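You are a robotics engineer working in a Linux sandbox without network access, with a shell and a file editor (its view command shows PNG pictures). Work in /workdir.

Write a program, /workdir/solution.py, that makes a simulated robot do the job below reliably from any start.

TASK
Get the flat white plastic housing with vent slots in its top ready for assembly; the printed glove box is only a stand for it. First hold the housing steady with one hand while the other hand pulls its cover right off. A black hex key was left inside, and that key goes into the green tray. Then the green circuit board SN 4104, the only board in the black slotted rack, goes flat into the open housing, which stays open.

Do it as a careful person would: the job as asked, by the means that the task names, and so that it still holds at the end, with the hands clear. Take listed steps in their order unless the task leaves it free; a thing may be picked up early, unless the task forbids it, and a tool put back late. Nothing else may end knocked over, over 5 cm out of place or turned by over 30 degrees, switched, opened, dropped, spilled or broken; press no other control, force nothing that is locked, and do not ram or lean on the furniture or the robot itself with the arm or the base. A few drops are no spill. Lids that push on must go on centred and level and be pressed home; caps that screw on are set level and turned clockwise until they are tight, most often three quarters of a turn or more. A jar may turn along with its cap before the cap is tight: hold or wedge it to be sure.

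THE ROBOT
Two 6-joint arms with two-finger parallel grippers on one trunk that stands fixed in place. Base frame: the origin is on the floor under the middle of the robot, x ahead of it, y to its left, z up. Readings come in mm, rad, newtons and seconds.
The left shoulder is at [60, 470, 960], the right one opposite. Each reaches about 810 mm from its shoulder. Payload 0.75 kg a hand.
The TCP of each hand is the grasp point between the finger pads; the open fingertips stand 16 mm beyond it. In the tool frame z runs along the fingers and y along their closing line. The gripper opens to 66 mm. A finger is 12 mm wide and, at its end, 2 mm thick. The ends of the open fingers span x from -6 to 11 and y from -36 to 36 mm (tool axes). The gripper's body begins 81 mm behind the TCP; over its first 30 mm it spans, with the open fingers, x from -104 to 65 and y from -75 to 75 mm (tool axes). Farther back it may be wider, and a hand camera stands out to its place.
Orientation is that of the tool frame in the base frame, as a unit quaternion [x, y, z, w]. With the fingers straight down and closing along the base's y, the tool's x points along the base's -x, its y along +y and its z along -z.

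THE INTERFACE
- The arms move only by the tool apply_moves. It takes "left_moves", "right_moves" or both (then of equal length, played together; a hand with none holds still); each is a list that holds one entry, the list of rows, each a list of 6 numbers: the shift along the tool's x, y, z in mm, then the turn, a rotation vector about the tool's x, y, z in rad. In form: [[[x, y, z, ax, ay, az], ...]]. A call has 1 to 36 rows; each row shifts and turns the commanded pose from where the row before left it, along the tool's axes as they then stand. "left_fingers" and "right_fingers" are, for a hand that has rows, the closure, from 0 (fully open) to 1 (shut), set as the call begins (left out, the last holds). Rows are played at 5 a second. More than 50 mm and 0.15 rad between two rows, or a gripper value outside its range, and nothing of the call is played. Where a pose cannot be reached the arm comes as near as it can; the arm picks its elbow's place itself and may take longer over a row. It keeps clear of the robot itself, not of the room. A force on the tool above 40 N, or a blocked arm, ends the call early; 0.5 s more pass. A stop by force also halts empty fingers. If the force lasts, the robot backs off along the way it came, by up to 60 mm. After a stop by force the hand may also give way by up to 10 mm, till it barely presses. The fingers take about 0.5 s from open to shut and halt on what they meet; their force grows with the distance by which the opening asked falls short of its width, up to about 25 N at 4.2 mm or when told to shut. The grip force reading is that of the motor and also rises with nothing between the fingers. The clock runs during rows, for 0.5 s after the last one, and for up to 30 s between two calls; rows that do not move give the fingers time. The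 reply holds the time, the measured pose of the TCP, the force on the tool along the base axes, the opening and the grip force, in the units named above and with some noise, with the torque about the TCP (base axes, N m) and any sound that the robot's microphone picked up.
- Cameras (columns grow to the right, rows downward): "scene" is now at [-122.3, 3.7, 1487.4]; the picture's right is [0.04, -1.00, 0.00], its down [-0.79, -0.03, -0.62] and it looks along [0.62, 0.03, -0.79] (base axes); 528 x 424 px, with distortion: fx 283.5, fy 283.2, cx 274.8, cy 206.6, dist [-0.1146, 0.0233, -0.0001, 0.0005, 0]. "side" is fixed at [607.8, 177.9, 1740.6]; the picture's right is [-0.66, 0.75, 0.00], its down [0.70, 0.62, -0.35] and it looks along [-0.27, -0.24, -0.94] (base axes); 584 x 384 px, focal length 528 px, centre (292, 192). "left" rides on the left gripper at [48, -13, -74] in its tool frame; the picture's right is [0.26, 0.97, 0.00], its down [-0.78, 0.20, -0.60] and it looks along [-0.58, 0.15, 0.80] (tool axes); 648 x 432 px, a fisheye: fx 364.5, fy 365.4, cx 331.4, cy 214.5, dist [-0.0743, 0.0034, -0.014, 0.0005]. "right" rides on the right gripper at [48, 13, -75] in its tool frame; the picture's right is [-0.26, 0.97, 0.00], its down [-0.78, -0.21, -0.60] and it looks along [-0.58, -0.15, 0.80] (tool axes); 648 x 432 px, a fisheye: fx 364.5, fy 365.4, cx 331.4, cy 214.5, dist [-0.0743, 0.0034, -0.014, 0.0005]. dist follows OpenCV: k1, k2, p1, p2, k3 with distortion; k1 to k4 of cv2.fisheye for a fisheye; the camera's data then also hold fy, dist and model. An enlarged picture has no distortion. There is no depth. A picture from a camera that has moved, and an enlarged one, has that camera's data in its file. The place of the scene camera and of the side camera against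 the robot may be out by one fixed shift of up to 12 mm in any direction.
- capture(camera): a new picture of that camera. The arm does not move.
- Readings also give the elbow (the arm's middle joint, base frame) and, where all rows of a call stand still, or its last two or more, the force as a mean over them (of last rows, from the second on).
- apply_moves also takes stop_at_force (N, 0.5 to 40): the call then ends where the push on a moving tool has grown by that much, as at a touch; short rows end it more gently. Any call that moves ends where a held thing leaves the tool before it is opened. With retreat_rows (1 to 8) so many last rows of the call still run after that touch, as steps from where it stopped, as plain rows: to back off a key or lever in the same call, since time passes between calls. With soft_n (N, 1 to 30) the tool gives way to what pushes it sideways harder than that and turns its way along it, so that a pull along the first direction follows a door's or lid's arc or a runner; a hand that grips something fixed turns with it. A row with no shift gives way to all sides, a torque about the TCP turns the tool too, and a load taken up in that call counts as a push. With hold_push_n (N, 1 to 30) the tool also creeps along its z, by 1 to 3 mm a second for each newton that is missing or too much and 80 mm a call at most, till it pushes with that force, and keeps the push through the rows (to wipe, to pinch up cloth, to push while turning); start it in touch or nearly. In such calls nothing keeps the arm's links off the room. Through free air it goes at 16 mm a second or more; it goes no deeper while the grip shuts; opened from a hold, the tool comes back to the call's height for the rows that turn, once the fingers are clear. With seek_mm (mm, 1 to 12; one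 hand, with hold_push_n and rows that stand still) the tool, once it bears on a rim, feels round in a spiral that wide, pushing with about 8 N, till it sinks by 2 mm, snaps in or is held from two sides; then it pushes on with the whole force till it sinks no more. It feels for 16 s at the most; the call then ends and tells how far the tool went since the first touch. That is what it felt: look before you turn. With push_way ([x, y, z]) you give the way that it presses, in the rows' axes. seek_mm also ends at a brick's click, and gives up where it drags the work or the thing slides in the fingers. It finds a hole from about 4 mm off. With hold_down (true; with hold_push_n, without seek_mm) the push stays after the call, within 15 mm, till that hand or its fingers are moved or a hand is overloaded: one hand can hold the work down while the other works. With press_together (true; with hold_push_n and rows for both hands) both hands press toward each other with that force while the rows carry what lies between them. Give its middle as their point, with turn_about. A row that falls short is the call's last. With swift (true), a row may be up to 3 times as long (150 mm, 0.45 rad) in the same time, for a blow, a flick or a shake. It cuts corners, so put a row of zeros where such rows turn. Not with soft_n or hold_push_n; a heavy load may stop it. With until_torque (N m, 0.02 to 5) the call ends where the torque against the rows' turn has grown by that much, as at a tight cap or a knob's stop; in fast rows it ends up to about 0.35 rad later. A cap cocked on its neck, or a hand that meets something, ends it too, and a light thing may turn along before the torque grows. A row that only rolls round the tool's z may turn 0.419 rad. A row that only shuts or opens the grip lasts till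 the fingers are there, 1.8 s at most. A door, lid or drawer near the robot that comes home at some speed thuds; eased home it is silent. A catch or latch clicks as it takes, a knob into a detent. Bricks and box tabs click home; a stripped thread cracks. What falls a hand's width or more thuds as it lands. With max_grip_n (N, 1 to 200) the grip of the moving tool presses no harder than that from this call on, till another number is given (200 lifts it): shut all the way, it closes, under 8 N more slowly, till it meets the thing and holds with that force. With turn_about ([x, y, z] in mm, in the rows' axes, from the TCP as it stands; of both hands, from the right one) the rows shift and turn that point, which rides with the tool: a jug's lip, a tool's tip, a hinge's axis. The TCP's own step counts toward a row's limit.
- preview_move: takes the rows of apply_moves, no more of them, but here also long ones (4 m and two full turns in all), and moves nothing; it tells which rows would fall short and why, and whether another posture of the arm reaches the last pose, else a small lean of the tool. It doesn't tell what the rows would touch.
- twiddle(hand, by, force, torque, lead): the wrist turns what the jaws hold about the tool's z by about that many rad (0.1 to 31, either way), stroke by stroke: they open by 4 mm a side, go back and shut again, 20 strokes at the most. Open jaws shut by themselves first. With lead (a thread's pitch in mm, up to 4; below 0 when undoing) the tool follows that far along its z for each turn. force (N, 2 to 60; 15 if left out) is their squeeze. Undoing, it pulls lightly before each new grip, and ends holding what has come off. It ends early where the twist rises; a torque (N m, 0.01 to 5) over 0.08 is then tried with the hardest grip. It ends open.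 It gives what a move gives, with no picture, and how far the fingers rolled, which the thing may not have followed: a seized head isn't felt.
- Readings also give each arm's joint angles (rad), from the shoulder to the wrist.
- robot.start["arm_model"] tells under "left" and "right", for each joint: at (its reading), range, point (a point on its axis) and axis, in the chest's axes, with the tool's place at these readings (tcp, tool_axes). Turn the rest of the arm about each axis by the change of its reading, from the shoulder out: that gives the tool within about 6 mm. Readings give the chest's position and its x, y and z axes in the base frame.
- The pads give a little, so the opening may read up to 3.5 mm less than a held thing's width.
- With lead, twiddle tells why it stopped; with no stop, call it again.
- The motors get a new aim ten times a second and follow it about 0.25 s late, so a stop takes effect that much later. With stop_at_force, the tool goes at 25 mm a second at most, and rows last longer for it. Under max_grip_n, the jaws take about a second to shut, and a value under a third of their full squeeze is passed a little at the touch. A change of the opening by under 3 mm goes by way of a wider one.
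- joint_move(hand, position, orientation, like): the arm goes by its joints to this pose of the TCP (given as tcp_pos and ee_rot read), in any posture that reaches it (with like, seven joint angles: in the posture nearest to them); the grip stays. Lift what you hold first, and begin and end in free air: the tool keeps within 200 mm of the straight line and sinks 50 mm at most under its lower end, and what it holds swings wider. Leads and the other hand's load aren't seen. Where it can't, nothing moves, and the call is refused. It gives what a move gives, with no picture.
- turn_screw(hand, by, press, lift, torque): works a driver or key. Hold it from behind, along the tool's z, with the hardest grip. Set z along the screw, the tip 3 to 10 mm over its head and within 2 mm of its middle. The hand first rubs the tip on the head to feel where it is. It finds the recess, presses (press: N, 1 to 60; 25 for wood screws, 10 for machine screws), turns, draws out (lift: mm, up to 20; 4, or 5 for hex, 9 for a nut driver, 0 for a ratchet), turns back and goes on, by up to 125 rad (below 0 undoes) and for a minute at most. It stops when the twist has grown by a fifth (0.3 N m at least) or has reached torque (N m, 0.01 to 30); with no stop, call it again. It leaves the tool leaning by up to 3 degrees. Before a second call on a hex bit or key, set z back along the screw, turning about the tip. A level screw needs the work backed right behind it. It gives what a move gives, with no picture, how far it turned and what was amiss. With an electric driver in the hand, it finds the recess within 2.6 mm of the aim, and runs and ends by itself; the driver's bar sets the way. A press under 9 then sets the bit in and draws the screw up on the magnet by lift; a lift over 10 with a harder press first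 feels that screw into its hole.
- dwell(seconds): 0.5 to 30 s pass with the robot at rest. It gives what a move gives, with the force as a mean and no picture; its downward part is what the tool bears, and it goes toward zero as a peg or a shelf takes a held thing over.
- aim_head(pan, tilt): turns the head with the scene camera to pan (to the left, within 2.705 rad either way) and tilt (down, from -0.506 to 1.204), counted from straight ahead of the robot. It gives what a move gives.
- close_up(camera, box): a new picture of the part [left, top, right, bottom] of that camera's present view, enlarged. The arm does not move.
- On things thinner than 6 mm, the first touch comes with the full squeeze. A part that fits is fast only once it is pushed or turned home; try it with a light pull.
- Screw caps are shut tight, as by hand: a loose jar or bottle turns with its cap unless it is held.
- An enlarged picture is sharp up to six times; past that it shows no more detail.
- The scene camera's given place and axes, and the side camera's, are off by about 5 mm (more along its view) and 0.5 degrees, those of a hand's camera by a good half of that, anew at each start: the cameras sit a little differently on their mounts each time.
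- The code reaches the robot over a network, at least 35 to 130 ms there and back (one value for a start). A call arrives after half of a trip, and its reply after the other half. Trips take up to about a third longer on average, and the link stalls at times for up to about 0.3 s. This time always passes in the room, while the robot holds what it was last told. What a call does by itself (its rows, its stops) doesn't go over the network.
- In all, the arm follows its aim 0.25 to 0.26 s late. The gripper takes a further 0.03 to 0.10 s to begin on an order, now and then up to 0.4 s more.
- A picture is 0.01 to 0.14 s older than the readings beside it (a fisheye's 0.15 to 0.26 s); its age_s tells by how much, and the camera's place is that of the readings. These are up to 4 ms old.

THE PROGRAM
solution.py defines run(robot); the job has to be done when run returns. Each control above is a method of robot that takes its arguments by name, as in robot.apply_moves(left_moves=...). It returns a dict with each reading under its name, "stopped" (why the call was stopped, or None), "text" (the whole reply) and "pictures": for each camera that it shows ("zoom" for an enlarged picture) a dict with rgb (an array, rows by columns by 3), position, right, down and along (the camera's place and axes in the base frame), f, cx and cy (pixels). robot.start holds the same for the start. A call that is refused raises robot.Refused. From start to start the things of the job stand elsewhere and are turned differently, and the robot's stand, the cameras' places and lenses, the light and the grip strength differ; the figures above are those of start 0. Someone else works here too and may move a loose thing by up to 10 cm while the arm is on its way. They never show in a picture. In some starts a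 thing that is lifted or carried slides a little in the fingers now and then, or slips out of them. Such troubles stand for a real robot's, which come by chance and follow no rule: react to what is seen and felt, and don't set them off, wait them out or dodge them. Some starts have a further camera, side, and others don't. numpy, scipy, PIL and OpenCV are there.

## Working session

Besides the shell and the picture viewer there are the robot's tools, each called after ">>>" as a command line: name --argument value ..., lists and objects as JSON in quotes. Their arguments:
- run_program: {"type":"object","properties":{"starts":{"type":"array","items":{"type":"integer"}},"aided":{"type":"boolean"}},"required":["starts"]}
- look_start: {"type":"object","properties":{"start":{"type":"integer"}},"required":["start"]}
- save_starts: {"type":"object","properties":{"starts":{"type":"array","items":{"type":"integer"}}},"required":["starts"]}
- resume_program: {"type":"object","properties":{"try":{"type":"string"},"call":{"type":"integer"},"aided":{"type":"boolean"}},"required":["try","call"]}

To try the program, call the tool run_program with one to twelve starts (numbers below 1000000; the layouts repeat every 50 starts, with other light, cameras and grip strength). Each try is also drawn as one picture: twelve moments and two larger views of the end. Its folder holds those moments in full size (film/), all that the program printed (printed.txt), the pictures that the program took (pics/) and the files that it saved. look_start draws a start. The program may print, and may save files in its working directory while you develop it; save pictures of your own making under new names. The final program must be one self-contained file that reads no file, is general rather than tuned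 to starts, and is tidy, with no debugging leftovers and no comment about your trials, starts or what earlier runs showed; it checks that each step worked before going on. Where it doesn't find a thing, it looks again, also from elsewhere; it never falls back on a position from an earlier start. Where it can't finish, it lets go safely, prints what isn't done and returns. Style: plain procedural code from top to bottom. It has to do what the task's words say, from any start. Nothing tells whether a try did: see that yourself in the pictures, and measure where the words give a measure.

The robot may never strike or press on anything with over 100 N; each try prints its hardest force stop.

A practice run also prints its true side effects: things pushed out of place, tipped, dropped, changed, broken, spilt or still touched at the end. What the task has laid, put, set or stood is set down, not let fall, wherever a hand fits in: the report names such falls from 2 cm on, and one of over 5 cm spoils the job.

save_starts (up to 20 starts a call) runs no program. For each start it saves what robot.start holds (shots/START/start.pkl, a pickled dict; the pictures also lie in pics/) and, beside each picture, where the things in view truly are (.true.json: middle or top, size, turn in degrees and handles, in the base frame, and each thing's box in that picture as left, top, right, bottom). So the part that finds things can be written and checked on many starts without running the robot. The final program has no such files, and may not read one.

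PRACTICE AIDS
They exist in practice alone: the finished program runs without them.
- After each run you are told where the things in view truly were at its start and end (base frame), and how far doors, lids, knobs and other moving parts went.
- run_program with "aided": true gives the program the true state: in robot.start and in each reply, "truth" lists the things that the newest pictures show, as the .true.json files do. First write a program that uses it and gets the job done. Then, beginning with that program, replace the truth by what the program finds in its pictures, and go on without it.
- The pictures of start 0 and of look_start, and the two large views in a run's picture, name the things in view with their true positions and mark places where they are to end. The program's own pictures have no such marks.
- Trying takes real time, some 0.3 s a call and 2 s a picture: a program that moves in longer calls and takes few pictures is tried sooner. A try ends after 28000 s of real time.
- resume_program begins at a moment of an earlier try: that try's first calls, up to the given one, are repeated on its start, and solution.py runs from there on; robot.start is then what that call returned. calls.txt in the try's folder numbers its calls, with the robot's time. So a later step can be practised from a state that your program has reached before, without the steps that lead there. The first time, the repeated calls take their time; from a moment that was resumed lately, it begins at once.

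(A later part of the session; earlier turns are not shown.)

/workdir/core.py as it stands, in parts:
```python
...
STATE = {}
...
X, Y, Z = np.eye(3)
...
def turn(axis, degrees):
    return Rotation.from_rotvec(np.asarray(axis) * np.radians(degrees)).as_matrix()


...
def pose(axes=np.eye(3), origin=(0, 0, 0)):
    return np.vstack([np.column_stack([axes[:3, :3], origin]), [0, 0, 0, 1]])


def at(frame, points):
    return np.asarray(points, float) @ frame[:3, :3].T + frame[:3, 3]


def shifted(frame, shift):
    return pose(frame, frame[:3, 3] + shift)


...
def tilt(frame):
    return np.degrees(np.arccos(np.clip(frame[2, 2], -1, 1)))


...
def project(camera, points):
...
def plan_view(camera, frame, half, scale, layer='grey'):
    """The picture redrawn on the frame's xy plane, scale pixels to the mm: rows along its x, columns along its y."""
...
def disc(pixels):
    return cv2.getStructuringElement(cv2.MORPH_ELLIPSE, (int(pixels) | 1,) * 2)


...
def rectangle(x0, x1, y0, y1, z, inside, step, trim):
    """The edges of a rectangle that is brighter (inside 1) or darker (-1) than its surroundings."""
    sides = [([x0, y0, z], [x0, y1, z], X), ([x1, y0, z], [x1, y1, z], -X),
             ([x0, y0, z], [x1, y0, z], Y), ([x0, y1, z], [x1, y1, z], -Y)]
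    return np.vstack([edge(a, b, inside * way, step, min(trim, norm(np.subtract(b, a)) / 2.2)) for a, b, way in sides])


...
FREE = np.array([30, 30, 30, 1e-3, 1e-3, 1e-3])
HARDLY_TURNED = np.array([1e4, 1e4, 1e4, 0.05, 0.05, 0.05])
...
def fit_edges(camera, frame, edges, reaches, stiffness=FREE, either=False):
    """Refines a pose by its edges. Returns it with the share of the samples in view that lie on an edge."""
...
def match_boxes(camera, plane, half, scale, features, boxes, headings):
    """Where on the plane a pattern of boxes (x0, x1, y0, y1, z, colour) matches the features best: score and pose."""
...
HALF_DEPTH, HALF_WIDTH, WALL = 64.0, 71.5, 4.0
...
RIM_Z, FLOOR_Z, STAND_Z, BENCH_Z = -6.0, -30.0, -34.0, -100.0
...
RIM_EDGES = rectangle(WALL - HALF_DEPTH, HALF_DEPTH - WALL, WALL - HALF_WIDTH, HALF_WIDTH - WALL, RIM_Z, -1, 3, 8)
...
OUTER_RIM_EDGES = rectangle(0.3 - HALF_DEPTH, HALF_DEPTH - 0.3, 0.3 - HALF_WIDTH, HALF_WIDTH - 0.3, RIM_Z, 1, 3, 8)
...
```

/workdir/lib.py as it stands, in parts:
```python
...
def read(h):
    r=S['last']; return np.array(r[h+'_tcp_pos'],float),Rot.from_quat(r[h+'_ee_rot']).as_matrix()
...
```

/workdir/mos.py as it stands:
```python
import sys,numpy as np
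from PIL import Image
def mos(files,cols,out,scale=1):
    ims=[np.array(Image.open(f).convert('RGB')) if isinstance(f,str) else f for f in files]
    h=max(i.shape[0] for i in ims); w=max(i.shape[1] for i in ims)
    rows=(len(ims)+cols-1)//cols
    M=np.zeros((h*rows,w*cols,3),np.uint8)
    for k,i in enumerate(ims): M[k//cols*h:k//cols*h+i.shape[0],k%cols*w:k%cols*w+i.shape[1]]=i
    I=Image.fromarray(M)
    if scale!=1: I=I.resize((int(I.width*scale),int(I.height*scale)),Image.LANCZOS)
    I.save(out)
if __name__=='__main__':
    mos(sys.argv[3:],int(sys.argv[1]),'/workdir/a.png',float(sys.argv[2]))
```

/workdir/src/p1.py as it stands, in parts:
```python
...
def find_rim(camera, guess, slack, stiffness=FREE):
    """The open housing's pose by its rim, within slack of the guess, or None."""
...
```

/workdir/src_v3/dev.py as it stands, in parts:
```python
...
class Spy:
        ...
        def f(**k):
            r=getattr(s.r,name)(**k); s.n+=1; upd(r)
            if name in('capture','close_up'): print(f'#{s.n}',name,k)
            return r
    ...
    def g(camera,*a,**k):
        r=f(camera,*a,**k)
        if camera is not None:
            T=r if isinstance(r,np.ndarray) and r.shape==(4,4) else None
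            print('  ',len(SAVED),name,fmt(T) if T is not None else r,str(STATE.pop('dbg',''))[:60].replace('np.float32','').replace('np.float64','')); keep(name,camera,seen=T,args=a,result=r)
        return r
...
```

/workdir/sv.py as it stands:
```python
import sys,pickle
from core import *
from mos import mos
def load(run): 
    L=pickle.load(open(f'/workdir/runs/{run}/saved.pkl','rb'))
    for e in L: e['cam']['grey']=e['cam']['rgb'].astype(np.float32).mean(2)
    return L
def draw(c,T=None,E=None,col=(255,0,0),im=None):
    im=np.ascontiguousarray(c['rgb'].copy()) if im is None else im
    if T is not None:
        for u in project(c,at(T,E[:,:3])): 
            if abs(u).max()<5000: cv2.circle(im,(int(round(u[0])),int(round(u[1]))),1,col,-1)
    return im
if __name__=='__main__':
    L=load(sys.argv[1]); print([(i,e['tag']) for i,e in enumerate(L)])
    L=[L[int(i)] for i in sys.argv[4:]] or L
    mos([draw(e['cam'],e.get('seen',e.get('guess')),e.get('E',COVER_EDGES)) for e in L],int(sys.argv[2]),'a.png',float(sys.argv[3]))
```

```bash
cd /workdir; cat > rimset.py <<'EOF'
import glob,sys,time,pickle
from sv import *
S=[]
for r in sorted(glob.glob('runs/0*/saved.pkl')):
    n=r.split('/')[1]
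    if int(n[:3])<24: continue
    for i,e in enumerate(load(n)):
        if e['tag']=='find_rim': S.append((n,i,e))
out=[]
for n,i,e in S:
    c=e['cam']; H=e['truth']['board housing']; 
    ref=find_rim(c,*e['args']) if not n.startswith('027_start0') or c['rgb'].shape[0]==425 or i==10 else None
    print(n,i,c['rgb'].shape[0],e['args'][1],None if ref is None else (ref[:3,3].round(),round(tilt(ref),1),STATE['dbg']),H['centre'],int(np.percentile(c['rgb'].min(2),97)))
    out.append(dict(n=n,i=i,cam={k:v for k,v in c.items() if k!='grey'},args=e['args'],ref=ref,H=H))
pickle.dump(out,open('rimset.pkl','wb'))
EOF
python3 rimset.py | sed 's/array//; s/  */ /g'
```

```text
024_start3 10 648 20 (([444., 5., 901.]), np.float64(0.2), (0.84, 6)) [444.0, 4.0, 880.0] 199
024_start3 12 648 20 (([444., 4., 902.]), np.float64(0.2), (0.9, 3)) [444.0, 4.0, 880.0] 218
025_start3 9 648 20 (([443., 7., 901.]), np.float64(0.1), (0.84, 6)) [443.0, 6.0, 880.0] 211
025_start42 11 648 20 (([419., -73., 907.]), np.float64(1.7), (0.9, 5)) [425.0, -64.0, 880.0] 201
025_start42 12 648 20 (([414., -75., 908.]), np.float64(4.1), (0.89, 5)) [425.0, -64.0, 880.0] 194
025_start42 13 648 20 (([418., -87., 903.]), np.float64(7.9), (0.89, 3)) [425.0, -64.0, 880.0] 199
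025_start42 14 648 20 (([416., -89., 902.]), np.float64(9.3), (0.73, 3)) [425.0, -64.0, 880.0] 204
025_start42 16 648 20 (([424., -82., 908.]), np.float64(12.1), (0.87, 2)) [425.0, -64.0, 880.0] 205
025_start42 17 648 20 (([430., -73., 914.]), np.float64(7.5), (0.83, 3)) [425.0, -64.0, 880.0] 213
025_start42 18 648 20 (([430., -64., 915.]), np.float64(0.7), (0.88, 6)) [425.0, -64.0, 880.0] 213
026_start3 12 648 20 (([445., 2., 899.]), np.float64(1.5), (0.92, 6)) [444.0, 3.0, 880.0] 212
026_start3 13 648 20 (([445., 4., 901.]), np.float64(0.0), (0.92, 6)) [444.0, 3.0, 880.0] 207
026_start3 17 648 20 (([442., 4., 903.]), np.float64(0.1), (0.85, 6)) [442.0, 3.0, 880.0] 214
026_start3 31 648 20 (([434., -1., 898.]), np.float64(11.7), (0.75, 1)) [442.0, 2.0, 880.0] 244
026_start3 32 648 20 (([422., 3., 893.]), np.float64(10.8), (0.83, 3)) [442.0, 2.0, 880.0] 224
026_start3 33 648 20 (([439., 3., 900.]), np.float64(0.5), (0.78, 2)) [442.0, 2.0, 880.0] 222
026_start3 34 648 10 (([439., 3., 901.]), np.float64(0.0), (0.8, 4)) [442.0, 2.0, 880.0] 234
026_start3 36 425 100 (([443., -8., 912.]), np.float64(0.0), (0.86, 11)) [442.0, 2.0, 880.0] 224
026_start3 38 425 100 (([444., -8., 911.]), np.float64(0.0), (0.91, 11)) [442.0, 2.0, 880.0] 224
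026_start3 40 648 20 (([432., 3., 902.]), np.float64(0.1), (0.8, 4)) [435.0, 2.0, 880.0] 225
026_start3 43 648 20 (([435., 3., 903.]), np.float64(0.2), (0.89, 7)) [435.0, 2.0, 880.0] 238
026_start3 44 648 10 (([434., 3., 902.]), np.float64(0.0), (0.78, 5)) [435.0, 2.0, 880.0] 239
026_start3 49 425 100 (([436., -7., 912.]), np.float64(0.0), (0.84, 11)) [435.0, 2.0, 880.0] 225
026_start3 52 648 20 (([434., 8., 906.]), np.float64(5.7), (0.8, 6)) [435.0, 2.0, 880.0] 248
026_start3 53 648 20 (([434., 3., 912.]), np.float64(0.4), (0.89, 7)) [435.0, 2.0, 880.0] 221
026_start3 54 648 10 (([434., 3., 902.]), np.float64(0.0), (0.82, 5)) [435.0, 2.0, 880.0] 250
026_start3 58 425 100 (([436., -7., 912.]), np.float64(0.0), (0.92, 10)) [435.0, 2.0, 880.0] 224
026_start3 60 425 100 (([437., -7., 911.]), np.float64(0.0), (0.94, 11)) [435.0, 2.0, 880.0] 225
026_start3 62 648 20 (([434., 3., 902.]), np.float64(0.1), (0.85, 5)) [435.0, 3.0, 880.0] 242
027_start0 10 648 20 (([475., -30., 906.]), np.float64(1.0), (0.64, 2)) [474.0, -25.0, 880.0] 255
027_start0 19 648 20 None [471.0, -25.0, 880.0] 255
027_start0 20 648 110 None [471.0, -25.0, 880.0] 254
027_start0 21 648 20 None [471.0, -25.0, 880.0] 255
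027_start0 22 648 110 None [471.0, -25.0, 880.0] 254
027_start0 23 648 10 None [471.0, -25.0, 880.0] 255
027_start0 26 425 100 (([460., -18., 901.]), np.float64(0.0), (0.97, 10)) [471.0, -25.0, 880.0] 238
027_start0 29 648 20 None [471.0, -25.0, 880.0] 255
027_start0 30 648 110 None [471.0, -25.0, 880.0] 254
027_start0 31 648 20 None [471.0, -25.0, 880.0] 255
027_start0 32 648 110 None [471.0, -25.0, 880.0] 255
027_start0 33 648 10 None [471.0, -25.0, 880.0] 255
027_start0 36 425 100 (([459., -18., 902.]), np.float64(0.0), (0.93, 10)) [471.0, -25.0, 880.0] 238
027_start0 39 648 20 None [471.0, -25.0, 880.0] 255
027_start0 40 648 110 None [471.0, -25.0, 880.0] 255
027_start0 41 648 20 None [471.0, -25.0, 880.0] 255
027_start0 42 648 110 None [471.0, -25.0, 880.0] 254
027_start0 43 648 10 None [471.0, -25.0, 880.0] 255
027_start0 45 425 100 (([459., -18., 902.]), np.float64(0.0), (0.97, 11)) [471.0, -25.0, 880.0] 238
027_start0 48 648 20 None [471.0, -25.0, 880.0] 255
027_start0 49 648 110 None [471.0, -25.0, 880.0] 255
027_start0 50 648 110 None [471.0, -25.0, 880.0] 254
027_start0 51 648 20 None [471.0, -25.0, 880.0] 255
027_start0 52 648 10 None [471.0, -25.0, 880.0] 255
027_start0 55 425 100 (([459., -18., 902.]), np.float64(0.0), (0.95, 9)) [471.0, -25.0, 880.0] 238
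027_start0 57 425 100 (([460., -17., 902.]), np.float64(0.0), (0.92, 9)) [471.0, -25.0, 880.0] 238
027_start0 59 648 20 None [472.0, -25.0, 880.0] 255
027_start0 60 648 20 None [472.0, -25.0, 880.0] 255
027_start0 61 648 110 None [472.0, -25.0, 880.0] 255
027_start0 62 648 20 None [472.0, -25.0, 880.0] 255
027_start0 66 648 20 None [472.0, -25.0, 880.0] 255
027_start0 67 648 20 None [472.0, -25.0, 880.0] 255
027_start0 68 648 20 None [472.0, -25.0, 880.0] 255
027_start0 69 648 20 None [472.0, -25.0, 880.0] 255
027_start0 70 648 10 None [472.0, -25.0, 880.0] 255
027_start0 73 425 100 (([604., -22., 883.]), np.float64(0.0), (0.72, 1)) [472.0, -25.0, 880.0] 236
027_start12 13 648 20 (([496., 54., 895.]), np.float64(2.9), (0.75, 5)) [502.0, 60.0, 880.0] 253
027_start12 14 648 20 (([500., 59., 901.]), np.float64(0.5), (0.9, 6)) [502.0, 60.0, 880.0] 241
027_start12 17 648 20 (([497., 59., 898.]), np.float64(3.5), (0.75, 3)) [502.0, 60.0, 880.0] 245
027_start12 18 648 20 (([498., 55., 901.]), np.float64(0.8), (0.67, 4)) [502.0, 60.0, 880.0] 255
027_start42 13 648 20 (([421., -78., 911.]), np.float64(1.5), (0.78, 3)) [425.0, -72.0, 880.0] 210
027_start42 14 648 20 (([423., -76., 910.]), np.float64(0.3), (0.86, 5)) [425.0, -72.0, 880.0] 206
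027_start42 23 648 20 (([423., -67., 910.]), np.float64(0.4), (0.9, 7)) [424.0, -73.0, 880.0] 221
027_start42 24 648 10 (([422., -67., 910.]), np.float64(0.0), (0.81, 5)) [424.0, -73.0, 880.0] 243
027_start42 26 425 100 (([425., -74., 899.]), np.float64(0.0), (0.96, 8)) [424.0, -73.0, 880.0] 226
027_start42 29 648 20 (([420., -61., 912.]), np.float64(2.5), (0.87, 6)) [424.0, -73.0, 880.0] 211
027_start42 30 648 20 (([420., -65., 910.]), np.float64(0.4), (0.85, 3)) [424.0, -73.0, 880.0] 231
027_start42 31 648 10 (([421., -66., 910.]), np.float64(0.0), (0.81, 5)) [424.0, -73.0, 880.0] 188
027_start42 33 425 100 (([425., -74., 899.]), np.float64(0.0), (0.98, 7)) [424.0, -73.0, 880.0] 226
027_start42 35 425 100 (([425., -74., 900.]), np.float64(0.0), (0.99, 7)) [424.0, -73.0, 880.0] 226
027_start42 37 648 20 (([421., -65., 911.]), np.float64(0.1), (0.82, 7)) [424.0, -73.0, 880.0] 228
027_start7 12 648 20 (([349., 45., 906.]), np.float64(3.0), (0.89, 7)) [355.0, 47.0, 880.0] 244
027_start7 13 648 20 (([354., 47., 910.]), np.float64(0.2), (0.85, 7)) [355.0, 47.0, 880.0] 237
027_start7 17 648 20 (([354., 46., 909.]), np.float64(0.0), (0.8, 6)) [355.0, 47.0, 880.0] 255
027_start7 26 648 20 (([353., 45., 912.]), np.float64(1.7), (0.83, 6)) [350.0, 46.0, 880.0] 253
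027_start7 27 648 20 (([351., 43., 910.]), np.float64(0.5), (0.79, 4)) [350.0, 46.0, 880.0] 241
027_start7 28 648 10 (([352., 43., 909.]), np.float64(0.0), (0.64, 5)) [350.0, 46.0, 880.0] 251
027_start7 30 425 100 (([350., 44., 905.]), np.float64(0.0), (0.93, 8)) [350.0, 46.0, 880.0] 215
027_start7 32 425 100 (([350., 44., 905.]), np.float64(0.0), (0.96, 8)) [350.0, 46.0, 880.0] 215
027_start7 34 648 20 (([351., 44., 910.]), np.float64(0.2), (0.83, 7)) [350.0, 46.0, 880.0] 242
```

```bash
cd /workdir; cat > rim2.py <<'EOF'
from core import *
import core
def sharp_score(camera, frame, edges, limit=4):
    pixels = project(camera, at(frame, edges[:, :3]))
    across = project(camera, at(frame, edges[:, :3] + 0.1 * edges[:, 6:9])) - pixels
    along = project(camera, at(frame, edges[:, :3] + 0.1 * edges[:, 3:6])) - pixels
    along/=norm(along,axis=1,keepdims=True); across-=along*(across*along).sum(1)[:,None]; across/=norm(across,axis=1,keepdims=True)
    def I(k): return sum(map_coordinates(camera['grey'], (pixels+k*across+a*along).T[::-1], order=1, cval=np.nan) for a in(-2,-1,0,1,2))/5
    near=I(1.3)-I(-1.3); far=I(3.9)-I(-3.9)
    s=np.nan_to_num((3*near-far)/2)
    return np.clip(s/8,-1,1).mean()
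EOF
python3 - <<'EOF'
import pickle
from sv import *
from rim2 import *
S=pickle.load(open('rimset.pkl','rb')); E=np.vstack([RIM_EDGES,OUTER_RIM_EDGES]); ims=[]
mid=rectangle(-62,62,-69.5,69.5,RIM_Z,1,3,8)
for e in S:
    c=e['cam']; c['grey']=c['rgb'].astype(np.float32).mean(2)
    if e['ref'] is not None and e['n'][:3]=='027' or (e['n'],e['i']) in(('026_start3',33),('026_start3',36)):
        v=map_coordinates(c['grey'],project(c,at(e['ref'],mid[:,:3])).T[::-1],order=1)
        im=cv2.GaussianBlur(c['rgb'].astype(np.float32),(0,0),2); r,g,b=im.transpose(2,0,1)
        m=(g>(r+b)/2+3)&(g<(r+b)/2+16)&(g>130)&(g<np.median(v)-15)&(cv2.morphologyEx(g,cv2.MORPH_GRADIENT,disc(5))<5)
        print(e['n'],e['i'],int(np.median(v)),int(np.median(g[m])) if m.any() else 0,f"{sharp_score(c,e['ref'],E):.2f}",end=' | ')
e=[e for e in S if (e['n'],e['i'])==('027_start42',23)][0]
im=plan_view(e['cam'],shifted(e['ref'],Z*RIM_Z),85,6,'rgb'); im=np.clip((im.astype(float)-140)*2.5,0,255).astype(np.uint8)
for x in (-64,-60,60,64): im[int((x+85)*6),::6]=(255,0,0)
for y in (-71.5,-67.5,67.5,71.5): im[::6,int((y+85)*6)]=(255,0,0)
cv2.imwrite('a.png',im[:,:,::-1])
EOF
```

```text
026_start3 33 224 160 0.82 | 026_start3 36 226 167 1.00 | 027_start0 10 254 209 0.53 | 027_start0 26 246 183 0.92 | 027_start0 36 246 181 0.93 | 027_start0 45 246 182 0.93 | 027_start0 55 246 176 0.93 | 027_start0 57 246 185 0.94 | 027_start0 73 87 0 0.65 | 027_start12 13 254 201 0.71 | 027_start12 14 248 192 0.78 | 027_start12 17 249 188 0.66 | 027_start12 18 254 196 0.68 | 027_start42 13 213 158 0.82 | 027_start42 14 207 154 0.75 | 027_start42 23 221 166 0.82 | 027_start42 24 246 185 0.78 | 027_start42 26 229 173 0.98 | 027_start42 29 211 159 0.72 | 027_start42 30 231 177 0.72 | 027_start42 31 193 147 0.73 | 027_start42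 33 229 172 0.98 | 027_start42 35 229 172 0.99 | 027_start42 37 226 172 0.78 | 027_start7 12 249 178 0.91 | 027_start7 13 241 171 0.86 | 027_start7 17 254 189 0.78 | 027_start7 26 253 174 0.77 | 027_start7 27 247 168 0.81 | 027_start7 28 252 194 0.57 | 027_start7 30 217 154 0.99 | 027_start7 32 217 153 1.00 | 027_start7 34 249 181 0.86 | 
```

View /workdir/a.png

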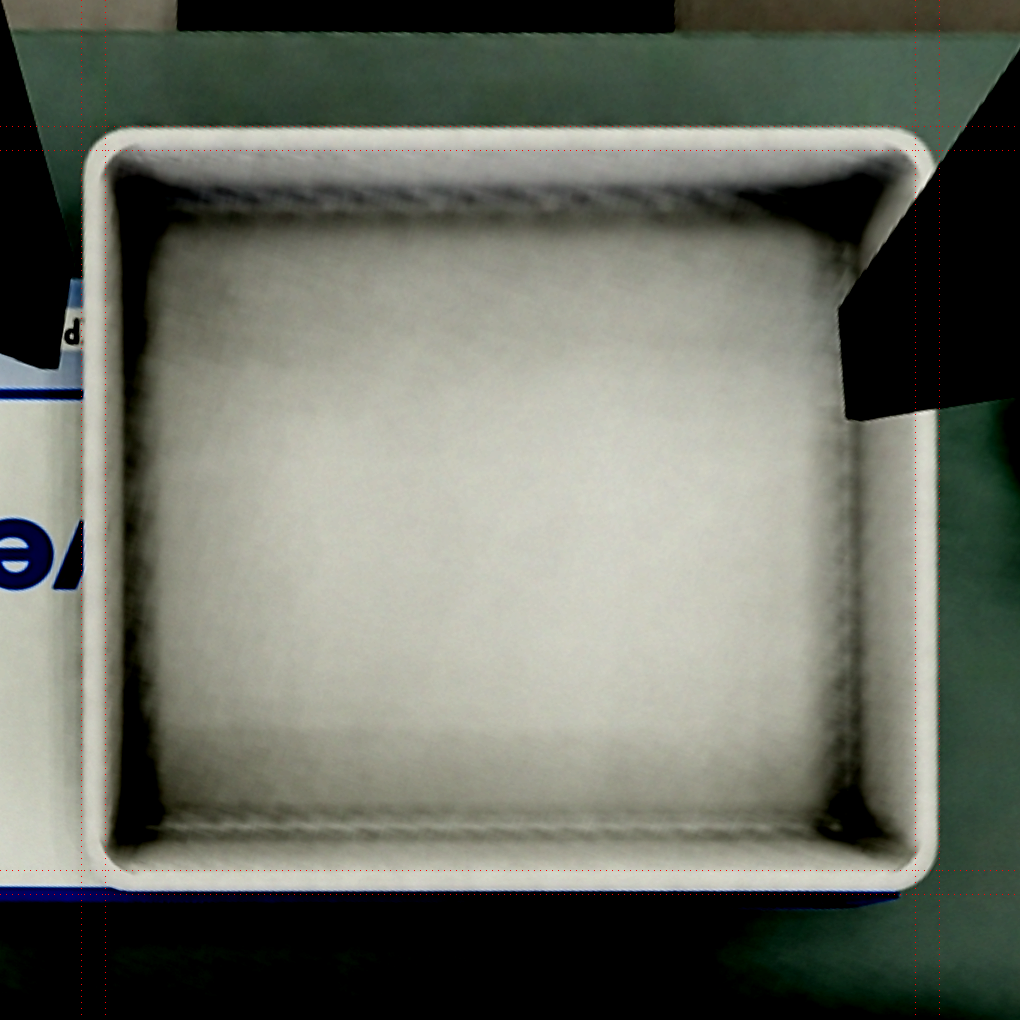

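```bash
cd /workdir; python3 - <<'EOF'
import pickle
from sv import *
S=pickle.load(open('rimset.pkl','rb'))
pick=[('027_start42',23),('027_start42',24),('027_start42',29),('027_start42',30),('027_start42',31),('027_start0',23),('027_start7',28),('026_start3',34)]
ims=[]
for p in pick:
    e=[e for e in S if (e['n'],e['i'])==p][0]; ims.append(e['cam']['rgb']); print(p,e['cam']['rgb'].mean().round(),e['cam']['f'],e['cam']['pose'][:3,3].round(),e['cam']['pose'][:3,2].round(2))
mos(ims,4,'a.png',0.5)
print([k for k in e['cam'] if k!='rgb'])
EOF
ls runs/027_start42/pics | head -5;  ls runs/027_start42/pics | wc -l
```

```text
('027_start42', 23) 135.0 430.1 [ 431. -102. 1096.] [-0.35  0.16 -0.92]
('027_start42', 24) 104.0 151.1 [ 453.  -75. 1028.] [-0.36  0.15 -0.92]
('027_start42', 29) 129.0 421.9 [ 391.  -89. 1090.] [-0.19  0.14 -0.97]
('027_start42', 30) 142.0 429.1 [ 392.  -88. 1094.] [-0.19  0.14 -0.97]
('027_start42', 31) 77.0 151.1 [ 432.  -75. 1031.] [-0.19  0.14 -0.97]
('027_start0', 23) 139.0 151.1 [ 509.  -49. 1028.] [-0.15 -0.01 -0.99]
('027_start7', 28) 117.0 151.1 [ 377.   39. 1028.] [-0.14 -0.19 -0.97]
('026_start3', 34) 108.0 151.1 [ 467.  -19. 1021.] [-0.14 -0.01 -0.99]
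['position', 'right', 'down', 'along', 'f', 'cx', 'cy', 'age_s', 'pose']
000_left.json
000_left.png
000_right.json
000_right.png
000_scene.json
104
```

View /workdir/a.png

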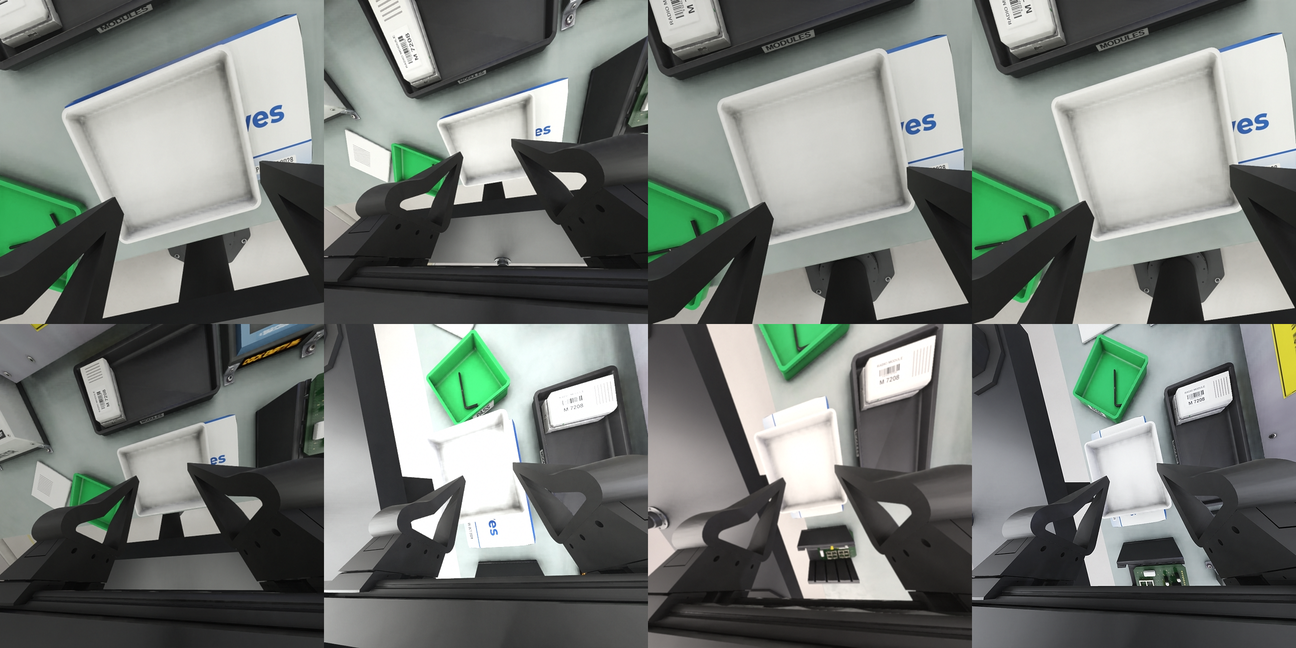

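```bash
cd /workdir; cat > rim2.py <<'EOF'
from core import *
import core
def sharpness(camera, frame, edges):
    """The share of the samples that lie on a sharp step in brightness; soft shading does not count."""
    pixels, along, across = [project(camera, at(frame, edges[:, :3] + 0.1 * way)) for way in (0, edges[:, 3:6], edges[:, 6:9])]
    along = (along - pixels) / norm(along - pixels, axis=1, keepdims=True)
    across = along[:, ::-1] * [-1, 1] * np.sign(((across - pixels) * along[:, ::-1] * [-1, 1]).sum(1))[:, None]
    steps = sum(weight * map_coordinates(camera['grey'], (pixels + out * across + aside * along).T[::-1], order=1, cval=np.nan)
                for out, weight in ((1.5, 0.3), (-1.5, -0.3), (4.5, -0.1), (-4.5, 0.1)) for aside in range(-2, 3))
    return float(np.clip(np.nan_to_num(steps) / 8, -1, 1).mean())

def rounded(inset, inside):
    x, y, r = HALF_DEPTH - 8, HALF_WIDTH - 8, 8 - inset
    arcs = [[x * np.sign(way[0]) + r * way[0], y * np.sign(way[1]) + r * way[1], RIM_Z, *np.cross(Z, way), *(-inside * way)]
            for way in turn(Z[None] * np.arange(0.5, 12)[:, None], 30) @ X]
    return np.vstack([rectangle(-x - r, x + r, -y - r, y + r, RIM_Z, inside, 3, r), arcs])
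EDG=np.vstack([rounded(0.3,1),rounded(WALL,-1)])

def steps(view, scale):
    grey = view.astype(np.float32).mean(2)
    grey = cv2.GaussianBlur(grey, (0, 0), 0.7) - cv2.GaussianBlur(grey, (0, 0), 1.8)
    down, right = np.gradient(grey)
    return np.clip(np.dstack([down, -down, right, -right]) * P['g'] - P['o'], 0, 200)
P=dict(g=120,o=60,w=1.0)
def boxes():
    out=[]
    for inset,inside in((0,1),(WALL,-1)):
        for side in(-1,1):
            x,y,w=side*(HALF_DEPTH-inset),side*(HALF_WIDTH-inset),P['w']
            k=int(side*inside>0)
            out+=[(x-w,x+w,6-HALF_WIDTH,HALF_WIDTH-6,0,tuple(200.0*np.eye(4)[k])),(6-HALF_DEPTH,HALF_DEPTH-6,y-w,y+w,0,tuple(200.0*np.eye(4)[2+k]))]
    return out
BOX=boxes()
def find_rim2(camera, guess, slack, stiffness=FREE):
    headings = np.arange(-9, 10, 3) if slack < 50 else np.arange(-45, 46, 3)
    fits = []
    clipped = dict(camera, grey=np.maximum(camera['grey'], 0.75 * np.percentile(camera['grey'], 97)))
    for rise in (0, -8, 8, -16, 16):
        _, rim = match_boxes(camera, shifted(guess, Z * (RIM_Z + rise)), 105 + slack, 1, steps, BOX, headings)
        for reaches in ((12, 9, 5), (6, 5, 4), (3,)):
            housing, _ = fit_edges(clipped, shifted(rim, -Z * RIM_Z), EDG, reaches, np.maximum(stiffness, HARDLY_TURNED / 10))
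            housing, _ = fit_edges(camera, housing, EDG, (3, 2, 1.5, 1), stiffness)
            fits.append((housing, sharpness(camera, housing, EDG)))
    for shift in (4 * X, -4 * X, 4 * Y, -4 * Y, 7 * Z, -7 * Z, None):
        housing, share = max(fits, key=lambda fit: fit[1] - tilt(fit[0]) / 300 - abs(fit[0] - guess)[2, 3] / 400)
        if shift is not None:
            housing, _ = fit_edges(camera, shifted(housing, shift), EDG, (4, 3, 2, 1.5, 1), stiffness)
            fits.append((housing, sharpness(camera, housing, EDG)))
    other=max([f[1] for f in fits if norm((f[0]-housing)[:3,3])>5],default=0)
    STATE['dbg'] = round(share, 2), sum(f[1] > share - 0.02 for f in fits), round(other,2)
    return housing
EOF
python3 - <<'EOF'
import pickle,time
from sv import *
from rim2 import *
S=pickle.load(open('rimset.pkl','rb')); ims=[]
for e in S:
    c=e['cam']; c['grey']=c['rgb'].astype(np.float32).mean(2)
    if e['n']=='027_start0' and c['rgb'].shape[0]==648:
        a=list(e['args']); t=time.time(); r=find_rim2(c,*a); print(e['i'],a[1],r[:3,3].round(),round(tilt(r),1),STATE['dbg'],f'{time.time()-t:.1f}',a[0][:3,3].round())
        ims.append(draw(c,r,EDG))
mos(ims[:15],5,'a.png',0.45)
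EOF
```

```text
10 20 [475. -30. 906.] 0.6 (0.48, 5, 0.31) 4.1 [471. -22. 904.]
19 20 [479. -19. 901.] 1.1 (0.33, 6, 0.34) 3.8 [475. -29. 904.]
20 110 [474. -27. 911.] 1.7 (0.78, 1, 0.57) 18.2 [475. -29. 904.]
21 20 [487. -10. 908.] 1.9 (0.28, 6, 0.27) 3.9 [479. -27. 904.]
22 110 [494. -26. 905.] 1.7 (0.52, 6, 0.52) 18.0 [479. -27. 904.]
23 10 [487. -29. 906.] 0.0 (0.47, 1, 0.45) 3.0 [483. -27. 904.]
29 20 [491. -19. 898.] 5.1 (0.32, 6, 0.31) 3.7 [483. -27. 904.]
30 110 [482. -20. 915.] 9.0 (0.66, 2, 0.61) 17.7 [483. -27. 904.]
31 20 [483. -18. 919.] 0.1 (0.38, 1, 0.33) 3.7 [478. -25. 904.]
32 110 [485. -24. 906.] 4.2 (0.6, 3, 0.53) 16.4 [478. -25. 904.]
33 10 [486. -19. 901.] 0.0 (0.52, 1, 0.41) 2.8 [478. -25. 904.]
39 20 [481. -21. 913.] 5.9 (0.38, 1, 0.32) 3.5 [478. -25. 904.]
40 110 [484. -28. 895.] 1.7 (0.55, 2, 0.53) 16.2 [478. -25. 904.]
41 20 [482. -12. 911.] 4.7 (0.39, 2, 0.34) 3.9 [476. -21. 904.]
42 110 [484. -20. 905.] 6.2 (0.59, 3, 0.57) 15.8 [476. -21. 904.]
43 10 [478.  -7. 904.] 0.0 (0.41, 1, 0.38) 2.9 [475. -16. 904.]
48 20 [476. -14. 913.] 14.3 (0.36, 1, 0.33) 3.8 [475. -16. 904.]
49 110 [479. -14. 901.] 14.7 (0.68, 5, 0.54) 15.6 [475. -16. 904.]
50 110 [479.  -2. 904.] 11.1 (0.65, 1, 0.56) 15.6 [475. -16. 904.]
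51 20 [493. -30. 906.] 1.6 (0.29, 2, 0.28) 3.7 [482. -35. 904.]
52 10 [491. -36. 895.] 0.0 (0.44, 3, 0.41) 3.0 [482. -35. 904.]
59 20 [481. -34. 922.] 6.2 (0.43, 1, 0.32) 3.7 [482. -35. 904.]
60 20 [485. -19. 889.] 1.7 (0.41, 2, 0.41) 3.7 [481. -29. 904.]
61 110 [610. -70. 903.] 2.9 (0.58, 1, 0.56) 16.3 [481. -29. 904.]
62 20 [656. -62. 887.] 1.4 (0.27, 1, 0.23) 3.6 [607. -71. 904.]
66 20 [485. -26. 897.] 3.9 (0.38, 6, 0.38) 3.6 [482. -35. 904.]
67 20 [489. -26. 912.] 2.0 (0.39, 2, 0.38) 3.6 [532. -25. 904.]
68 20 [477. -24. 891.] 3.6 (0.51, 1, 0.43) 3.4 [487. -31. 904.]
69 20 [486. -24. 911.] 2.2 (0.4, 1, 0.35) 3.8 [483. -26. 904.]
70 10 [468. -21. 893.] 0.0 (0.61, 2, 0.6) 2.9 [483. -26. 904.]
```

View /workdir/a.png

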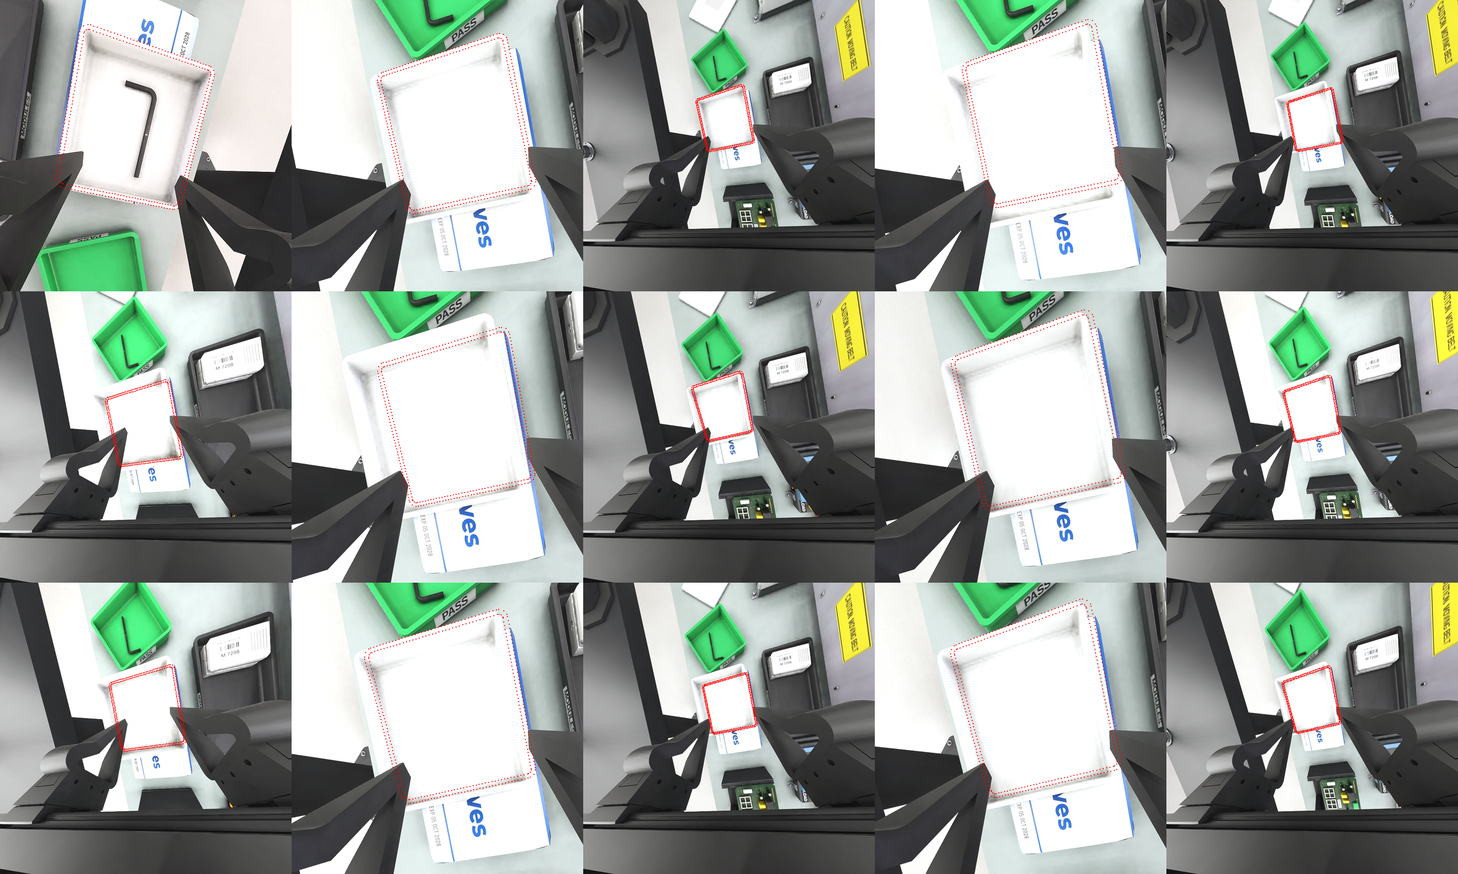

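```bash
cd /workdir; python3 - <<'EOF'
import pickle,time
from sv import *
from rim2 import *
S={e['i']:e for e in pickle.load(open('rimset.pkl','rb')) if e['n']=='027_start0'}; ims=[]
for e in S.values(): c=e['cam']; c['grey']=c['rgb'].astype(np.float32).mean(2)
T=find_rim2(S[20]['cam'],S[20]['args'][0],20); rel=inv(S[20]['cam']['pose'])@T
rng=np.random.default_rng(0)
for i in (19,21,29,31,39,41,48,51):
    c=S[i]['cam']; best=(0,None)
    for k in range(150):
        g=c['pose']@rel if best[1] is None or k<80 else best[1]
        g=pose(Rotation.from_rotvec(np.radians(rng.normal(0,1.5,3))).as_matrix()@g[:3,:3],g[:3,3]+rng.normal(0,4 if k<80 else 1.5,3))
        h,_=fit_edges(c,g,EDG,(3,2,1),FREE); s=sharpness(c,h,EDG)
        if s>best[0]: best=(s,h)
    im=cv2.GaussianBlur(c['rgb'].astype(np.float32),(0,0),2); r,g,b=im.transpose(2,0,1)
    m=(g>(r+b)/2+3)&(g<(r+b)/2+16)&(g>130)&(cv2.morphologyEx(g,cv2.MORPH_GRADIENT,disc(5))<5)
    print(i,round(best[0],2),best[1][:3,3].round(),round(tilt(best[1]),1),np.median(g[m])); ims.append(draw(c,best[1],EDG))
mos(ims,4,'a.png',0.55)
EOF
```

```text
19 0.5 [477. -26. 913.] 1.2 224.74545
21 0.4 [485. -21. 916.] 4.4 233.46605
29 0.39 [486. -22. 900.] 6.7 223.57036
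31 0.4 [482. -18. 920.] 1.8 212.5612
39 0.38 [481. -21. 912.] 6.5 227.09116
41 0.41 [479. -20. 903.] 4.6 218.04655
48 0.41 [473.  -6. 910.] 9.4 222.75168
51 0.35 [486. -28. 916.] 6.2 228.28871
```

View /workdir/a.png

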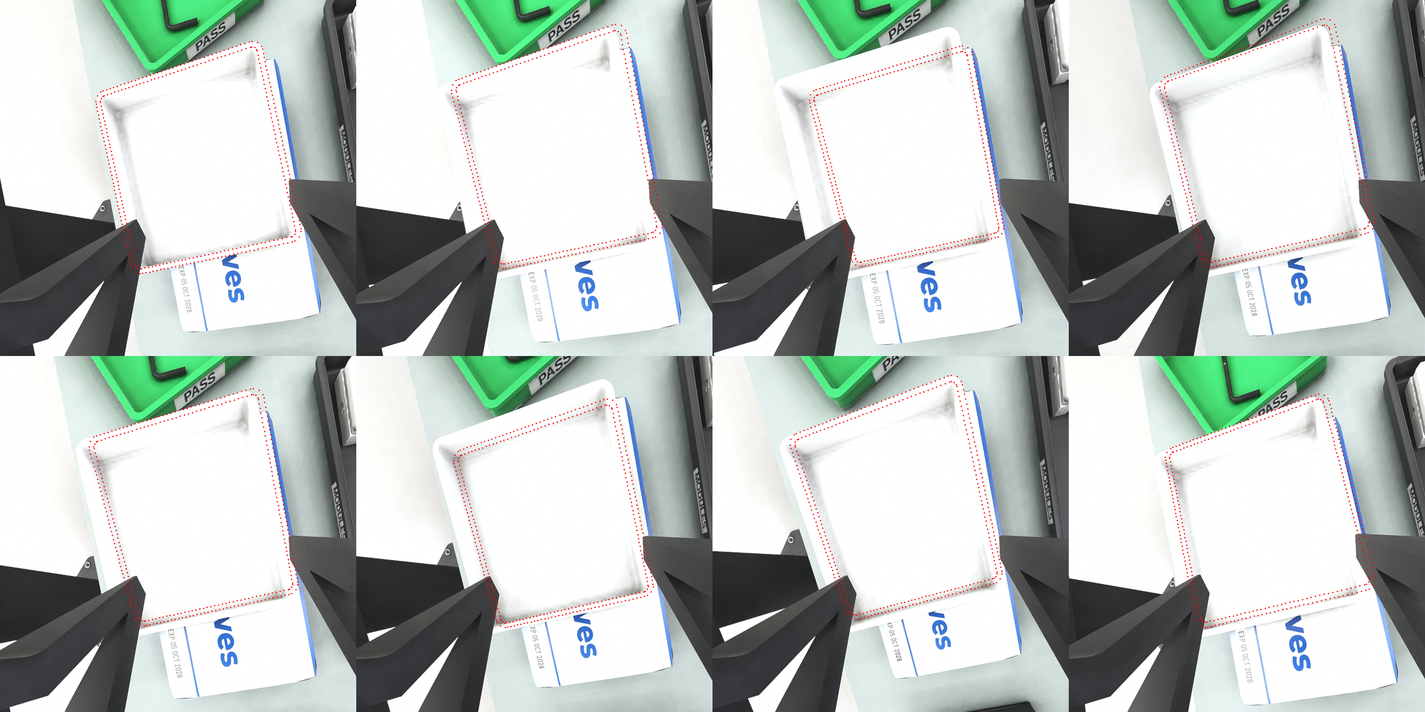

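```bash
cd /workdir; python3 - <<'EOF'
p=open('rim2.py').read()
p=p[:p.index('def steps(')]+'''
P=dict(lo=14,hi=28,N=4000,pen=1.0,arc=3)
def edge_distances(view):
    """For each of eight directions, the distance to the nearest sharp step that grows brighter that way."""
    sharp = cv2.GaussianBlur(view, (0, 0), 1.2) - 0.8 * cv2.GaussianBlur(view, (0, 0), 2.4)
    down, right = (np.clip(40 * slope, -3e4, 3e4).astype(np.int16) for slope in np.gradient(sharp))
    thin = cv2.Canny(right, down, P['lo'], P['hi'], L2gradient=True) > 0
    direction = np.round(np.arctan2(right, down) / (np.pi / 4)) % 8
    return np.array([cv2.distanceTransform(np.uint8(~(thin & (direction == k))), cv2.DIST_L2, 3) for k in range(8)])

MID=rounded(WALL/2,1)[::2]
def find_rim2(camera, guess, slack, stiffness=FREE):
    plane, half, scale = shifted(guess, Z * RIM_Z), 110 + slack, 2
    view = plan_view(camera, plane, half, scale)
    distances = edge_distances(view) / scale
    white = np.percentile(cv2.blur(view, (5, 5)), 97)
    dull = (view < 0.9 * white) & (view > 0.5 * white)
    STATE['maps']=distances,dull
    samples = np.vstack([EDG[:, :3][SUB], MID[:, :3]]) - Z * RIM_Z
    directions = np.round(np.arctan2(EDG[SUB, 7], EDG[SUB, 6]) / (np.pi / 4)).astype(int) % 8
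    weights = np.where(directions % 2, P['arc'], 1.0); weights/=weights.sum()
    eye = at(inv(plane), camera['pose'][:3, 3])
    prior = np.array([0.05, 0.05, 0.06, slack / 2, slack / 2, 8]) * (stiffness < 1e5)
    rng = np.random.default_rng(0)
    tries = rng.normal(size=(3*P['N'], 6)) * prior
    for tolerance in (6, 5, 4, 3.2, 2.6, 2.1, 1.7, 1.4, 1.1, 0.9):
        points = (Rotation.from_rotvec(tries[:, :3]).as_matrix() @ samples.T + tries[:, 3:, None] - eye[:, None]).astype(np.float32)
        cells = (eye[:2, None] - points[:, :2] * eye[2] / points[:, 2:] + half) * scale
        rows, columns = np.clip(cells.astype(int), 0, len(view) - 1).transpose(1, 0, 2)
        n=len(directions)
        scores = (np.exp(-(distances[directions, rows[:, :n], columns[:, :n]] / tolerance) ** 2) @ weights
                  - P['pen'] * dull[rows[:, n:], columns[:, n:]].mean(1)/tolerance - 0.005 * ((tries / (prior + 1e-9)) ** 2).sum(1))
        best = tries[np.argsort(-scores)[:P['N'] // 12]]
        tries = np.vstack([best, np.repeat(best, 11, 0) + rng.normal(size=(11 * len(best), 6)) * tolerance * np.array([.005,.005,.004,.4,.4,.6])*(prior>0)])
    fits=[]
    for t in best[[0,1,2,5,10,20,50,100]]:
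        housing = plane @ pose(Rotation.from_rotvec(t[:3]).as_matrix(), t[3:]) @ pose(origin=-Z*RIM_Z)
        housing, _ = fit_edges(camera, housing, EDG, (1.5, 1.2, 1), stiffness)
        fits.append((housing, sharpness(camera, housing, EDG)))
    housing, share = max(fits, key=lambda fit: fit[1])
    STATE['dbg'] = round(share, 2), round(float(scores.max()),2)
    return housing
SUB=np.array([i for i in range(len(EDG)) if i%2==0 or abs(EDG[i,6]*EDG[i,7])>0.1])
'''
open('rim2.py','w').write(p)
EOF
cat > t_rim.py <<'EOF'
import pickle,time
from sv import *
from rim2 import *
S=pickle.load(open('rimset.pkl','rb')); ims=[]
for e in S:
    c=e['cam']; c['grey']=c['rgb'].astype(np.float32).mean(2)
    if e['n']=='027_start0' and c['rgb'].shape[0]==648 and e['args'][1]<50:
        a=list(e['args']); a[1]=20; t=time.time(); r=find_rim2(c,*a[:2]); print(e['i'],a[1],r[:3,3].round(),round(tilt(r),1),STATE['dbg'],f'{time.time()-t:.1f}',a[0][:3,3].round())
        ims.append(draw(c,r,EDG))
        if e['i'] in(21,): d,dull=STATE['maps']; im=np.dstack([d[0]==0,d[2]==0,d[4]==0])*255; im[d[6]==0]=(255,255,0); im[d[1::2].min(0)==0]=(255,0,255); im[dull&(im.max(2)==0)]=50; dbg=cv2.resize(im.astype(np.uint8),(648,648))
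mos([dbg]+ims[:14],5,'a.png',0.45)
EOF
python3 t_rim.py
```

```text
10 20 [475. -30. 906.] 1.0 (0.48, 0.53) 3.1 [471. -22. 904.]
19 20 [476. -26. 913.] 1.5 (0.42, 0.42) 2.7 [475. -29. 904.]
21 20 [487. -26. 907.] 2.2 (0.28, 0.27) 3.2 [479. -27. 904.]
23 20 [485. -29. 909.] 3.7 (0.35, 0.22) 4.3 [483. -27. 904.]
29 20 [483. -26. 908.] 4.9 (0.32, 0.31) 2.9 [483. -27. 904.]
31 20 [484. -24. 895.] 1.6 (0.25, 0.27) 3.4 [478. -25. 904.]
33 20 [485. -28. 902.] 0.6 (0.35, 0.19) 2.6 [478. -25. 904.]
39 20 [470. -25. 926.] 2.4 (0.2, 0.32) 3.9 [478. -25. 904.]
41 20 [474. -21. 923.] 4.1 (0.28, 0.35) 2.9 [476. -21. 904.]
43 20 [474. -25. 914.] 9.6 (0.51, 0.38) 3.9 [475. -16. 904.]
48 20 [477. -14. 905.] 2.6 (0.19, 0.23) 2.9 [475. -16. 904.]
51 20 [482. -34. 916.] 1.9 (0.16, 0.31) 2.7 [482. -35. 904.]
52 20 [493. -38. 899.] 6.3 (0.43, 0.25) 2.8 [482. -35. 904.]
59 20 [481. -34. 922.] 6.2 (0.43, 0.55) 2.5 [482. -35. 904.]
60 20 [478. -26. 902.] 1.3 (0.45, 0.47) 3.3 [481. -29. 904.]
62 20 [613. -49. 927.] 1.7 (0.39, 0.22) 2.4 [607. -71. 904.]
66 20 [479. -26. 880.] 1.8 (0.41, 0.37) 2.3 [482. -35. 904.]
67 20 [537. -27. 911.] 1.7 (0.35, 0.14) 3.4 [532. -25. 904.]
68 20 [477. -31. 887.] 4.5 (0.29, 0.38) 2.8 [487. -31. 904.]
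69 20 [479. -24. 887.] 3.3 (0.5, 0.35) 2.4 [483. -26. 904.]
70 20 [474. -23. 887.] 2.8 (0.21, 0.4) 2.5 [483. -26. 904.]
```

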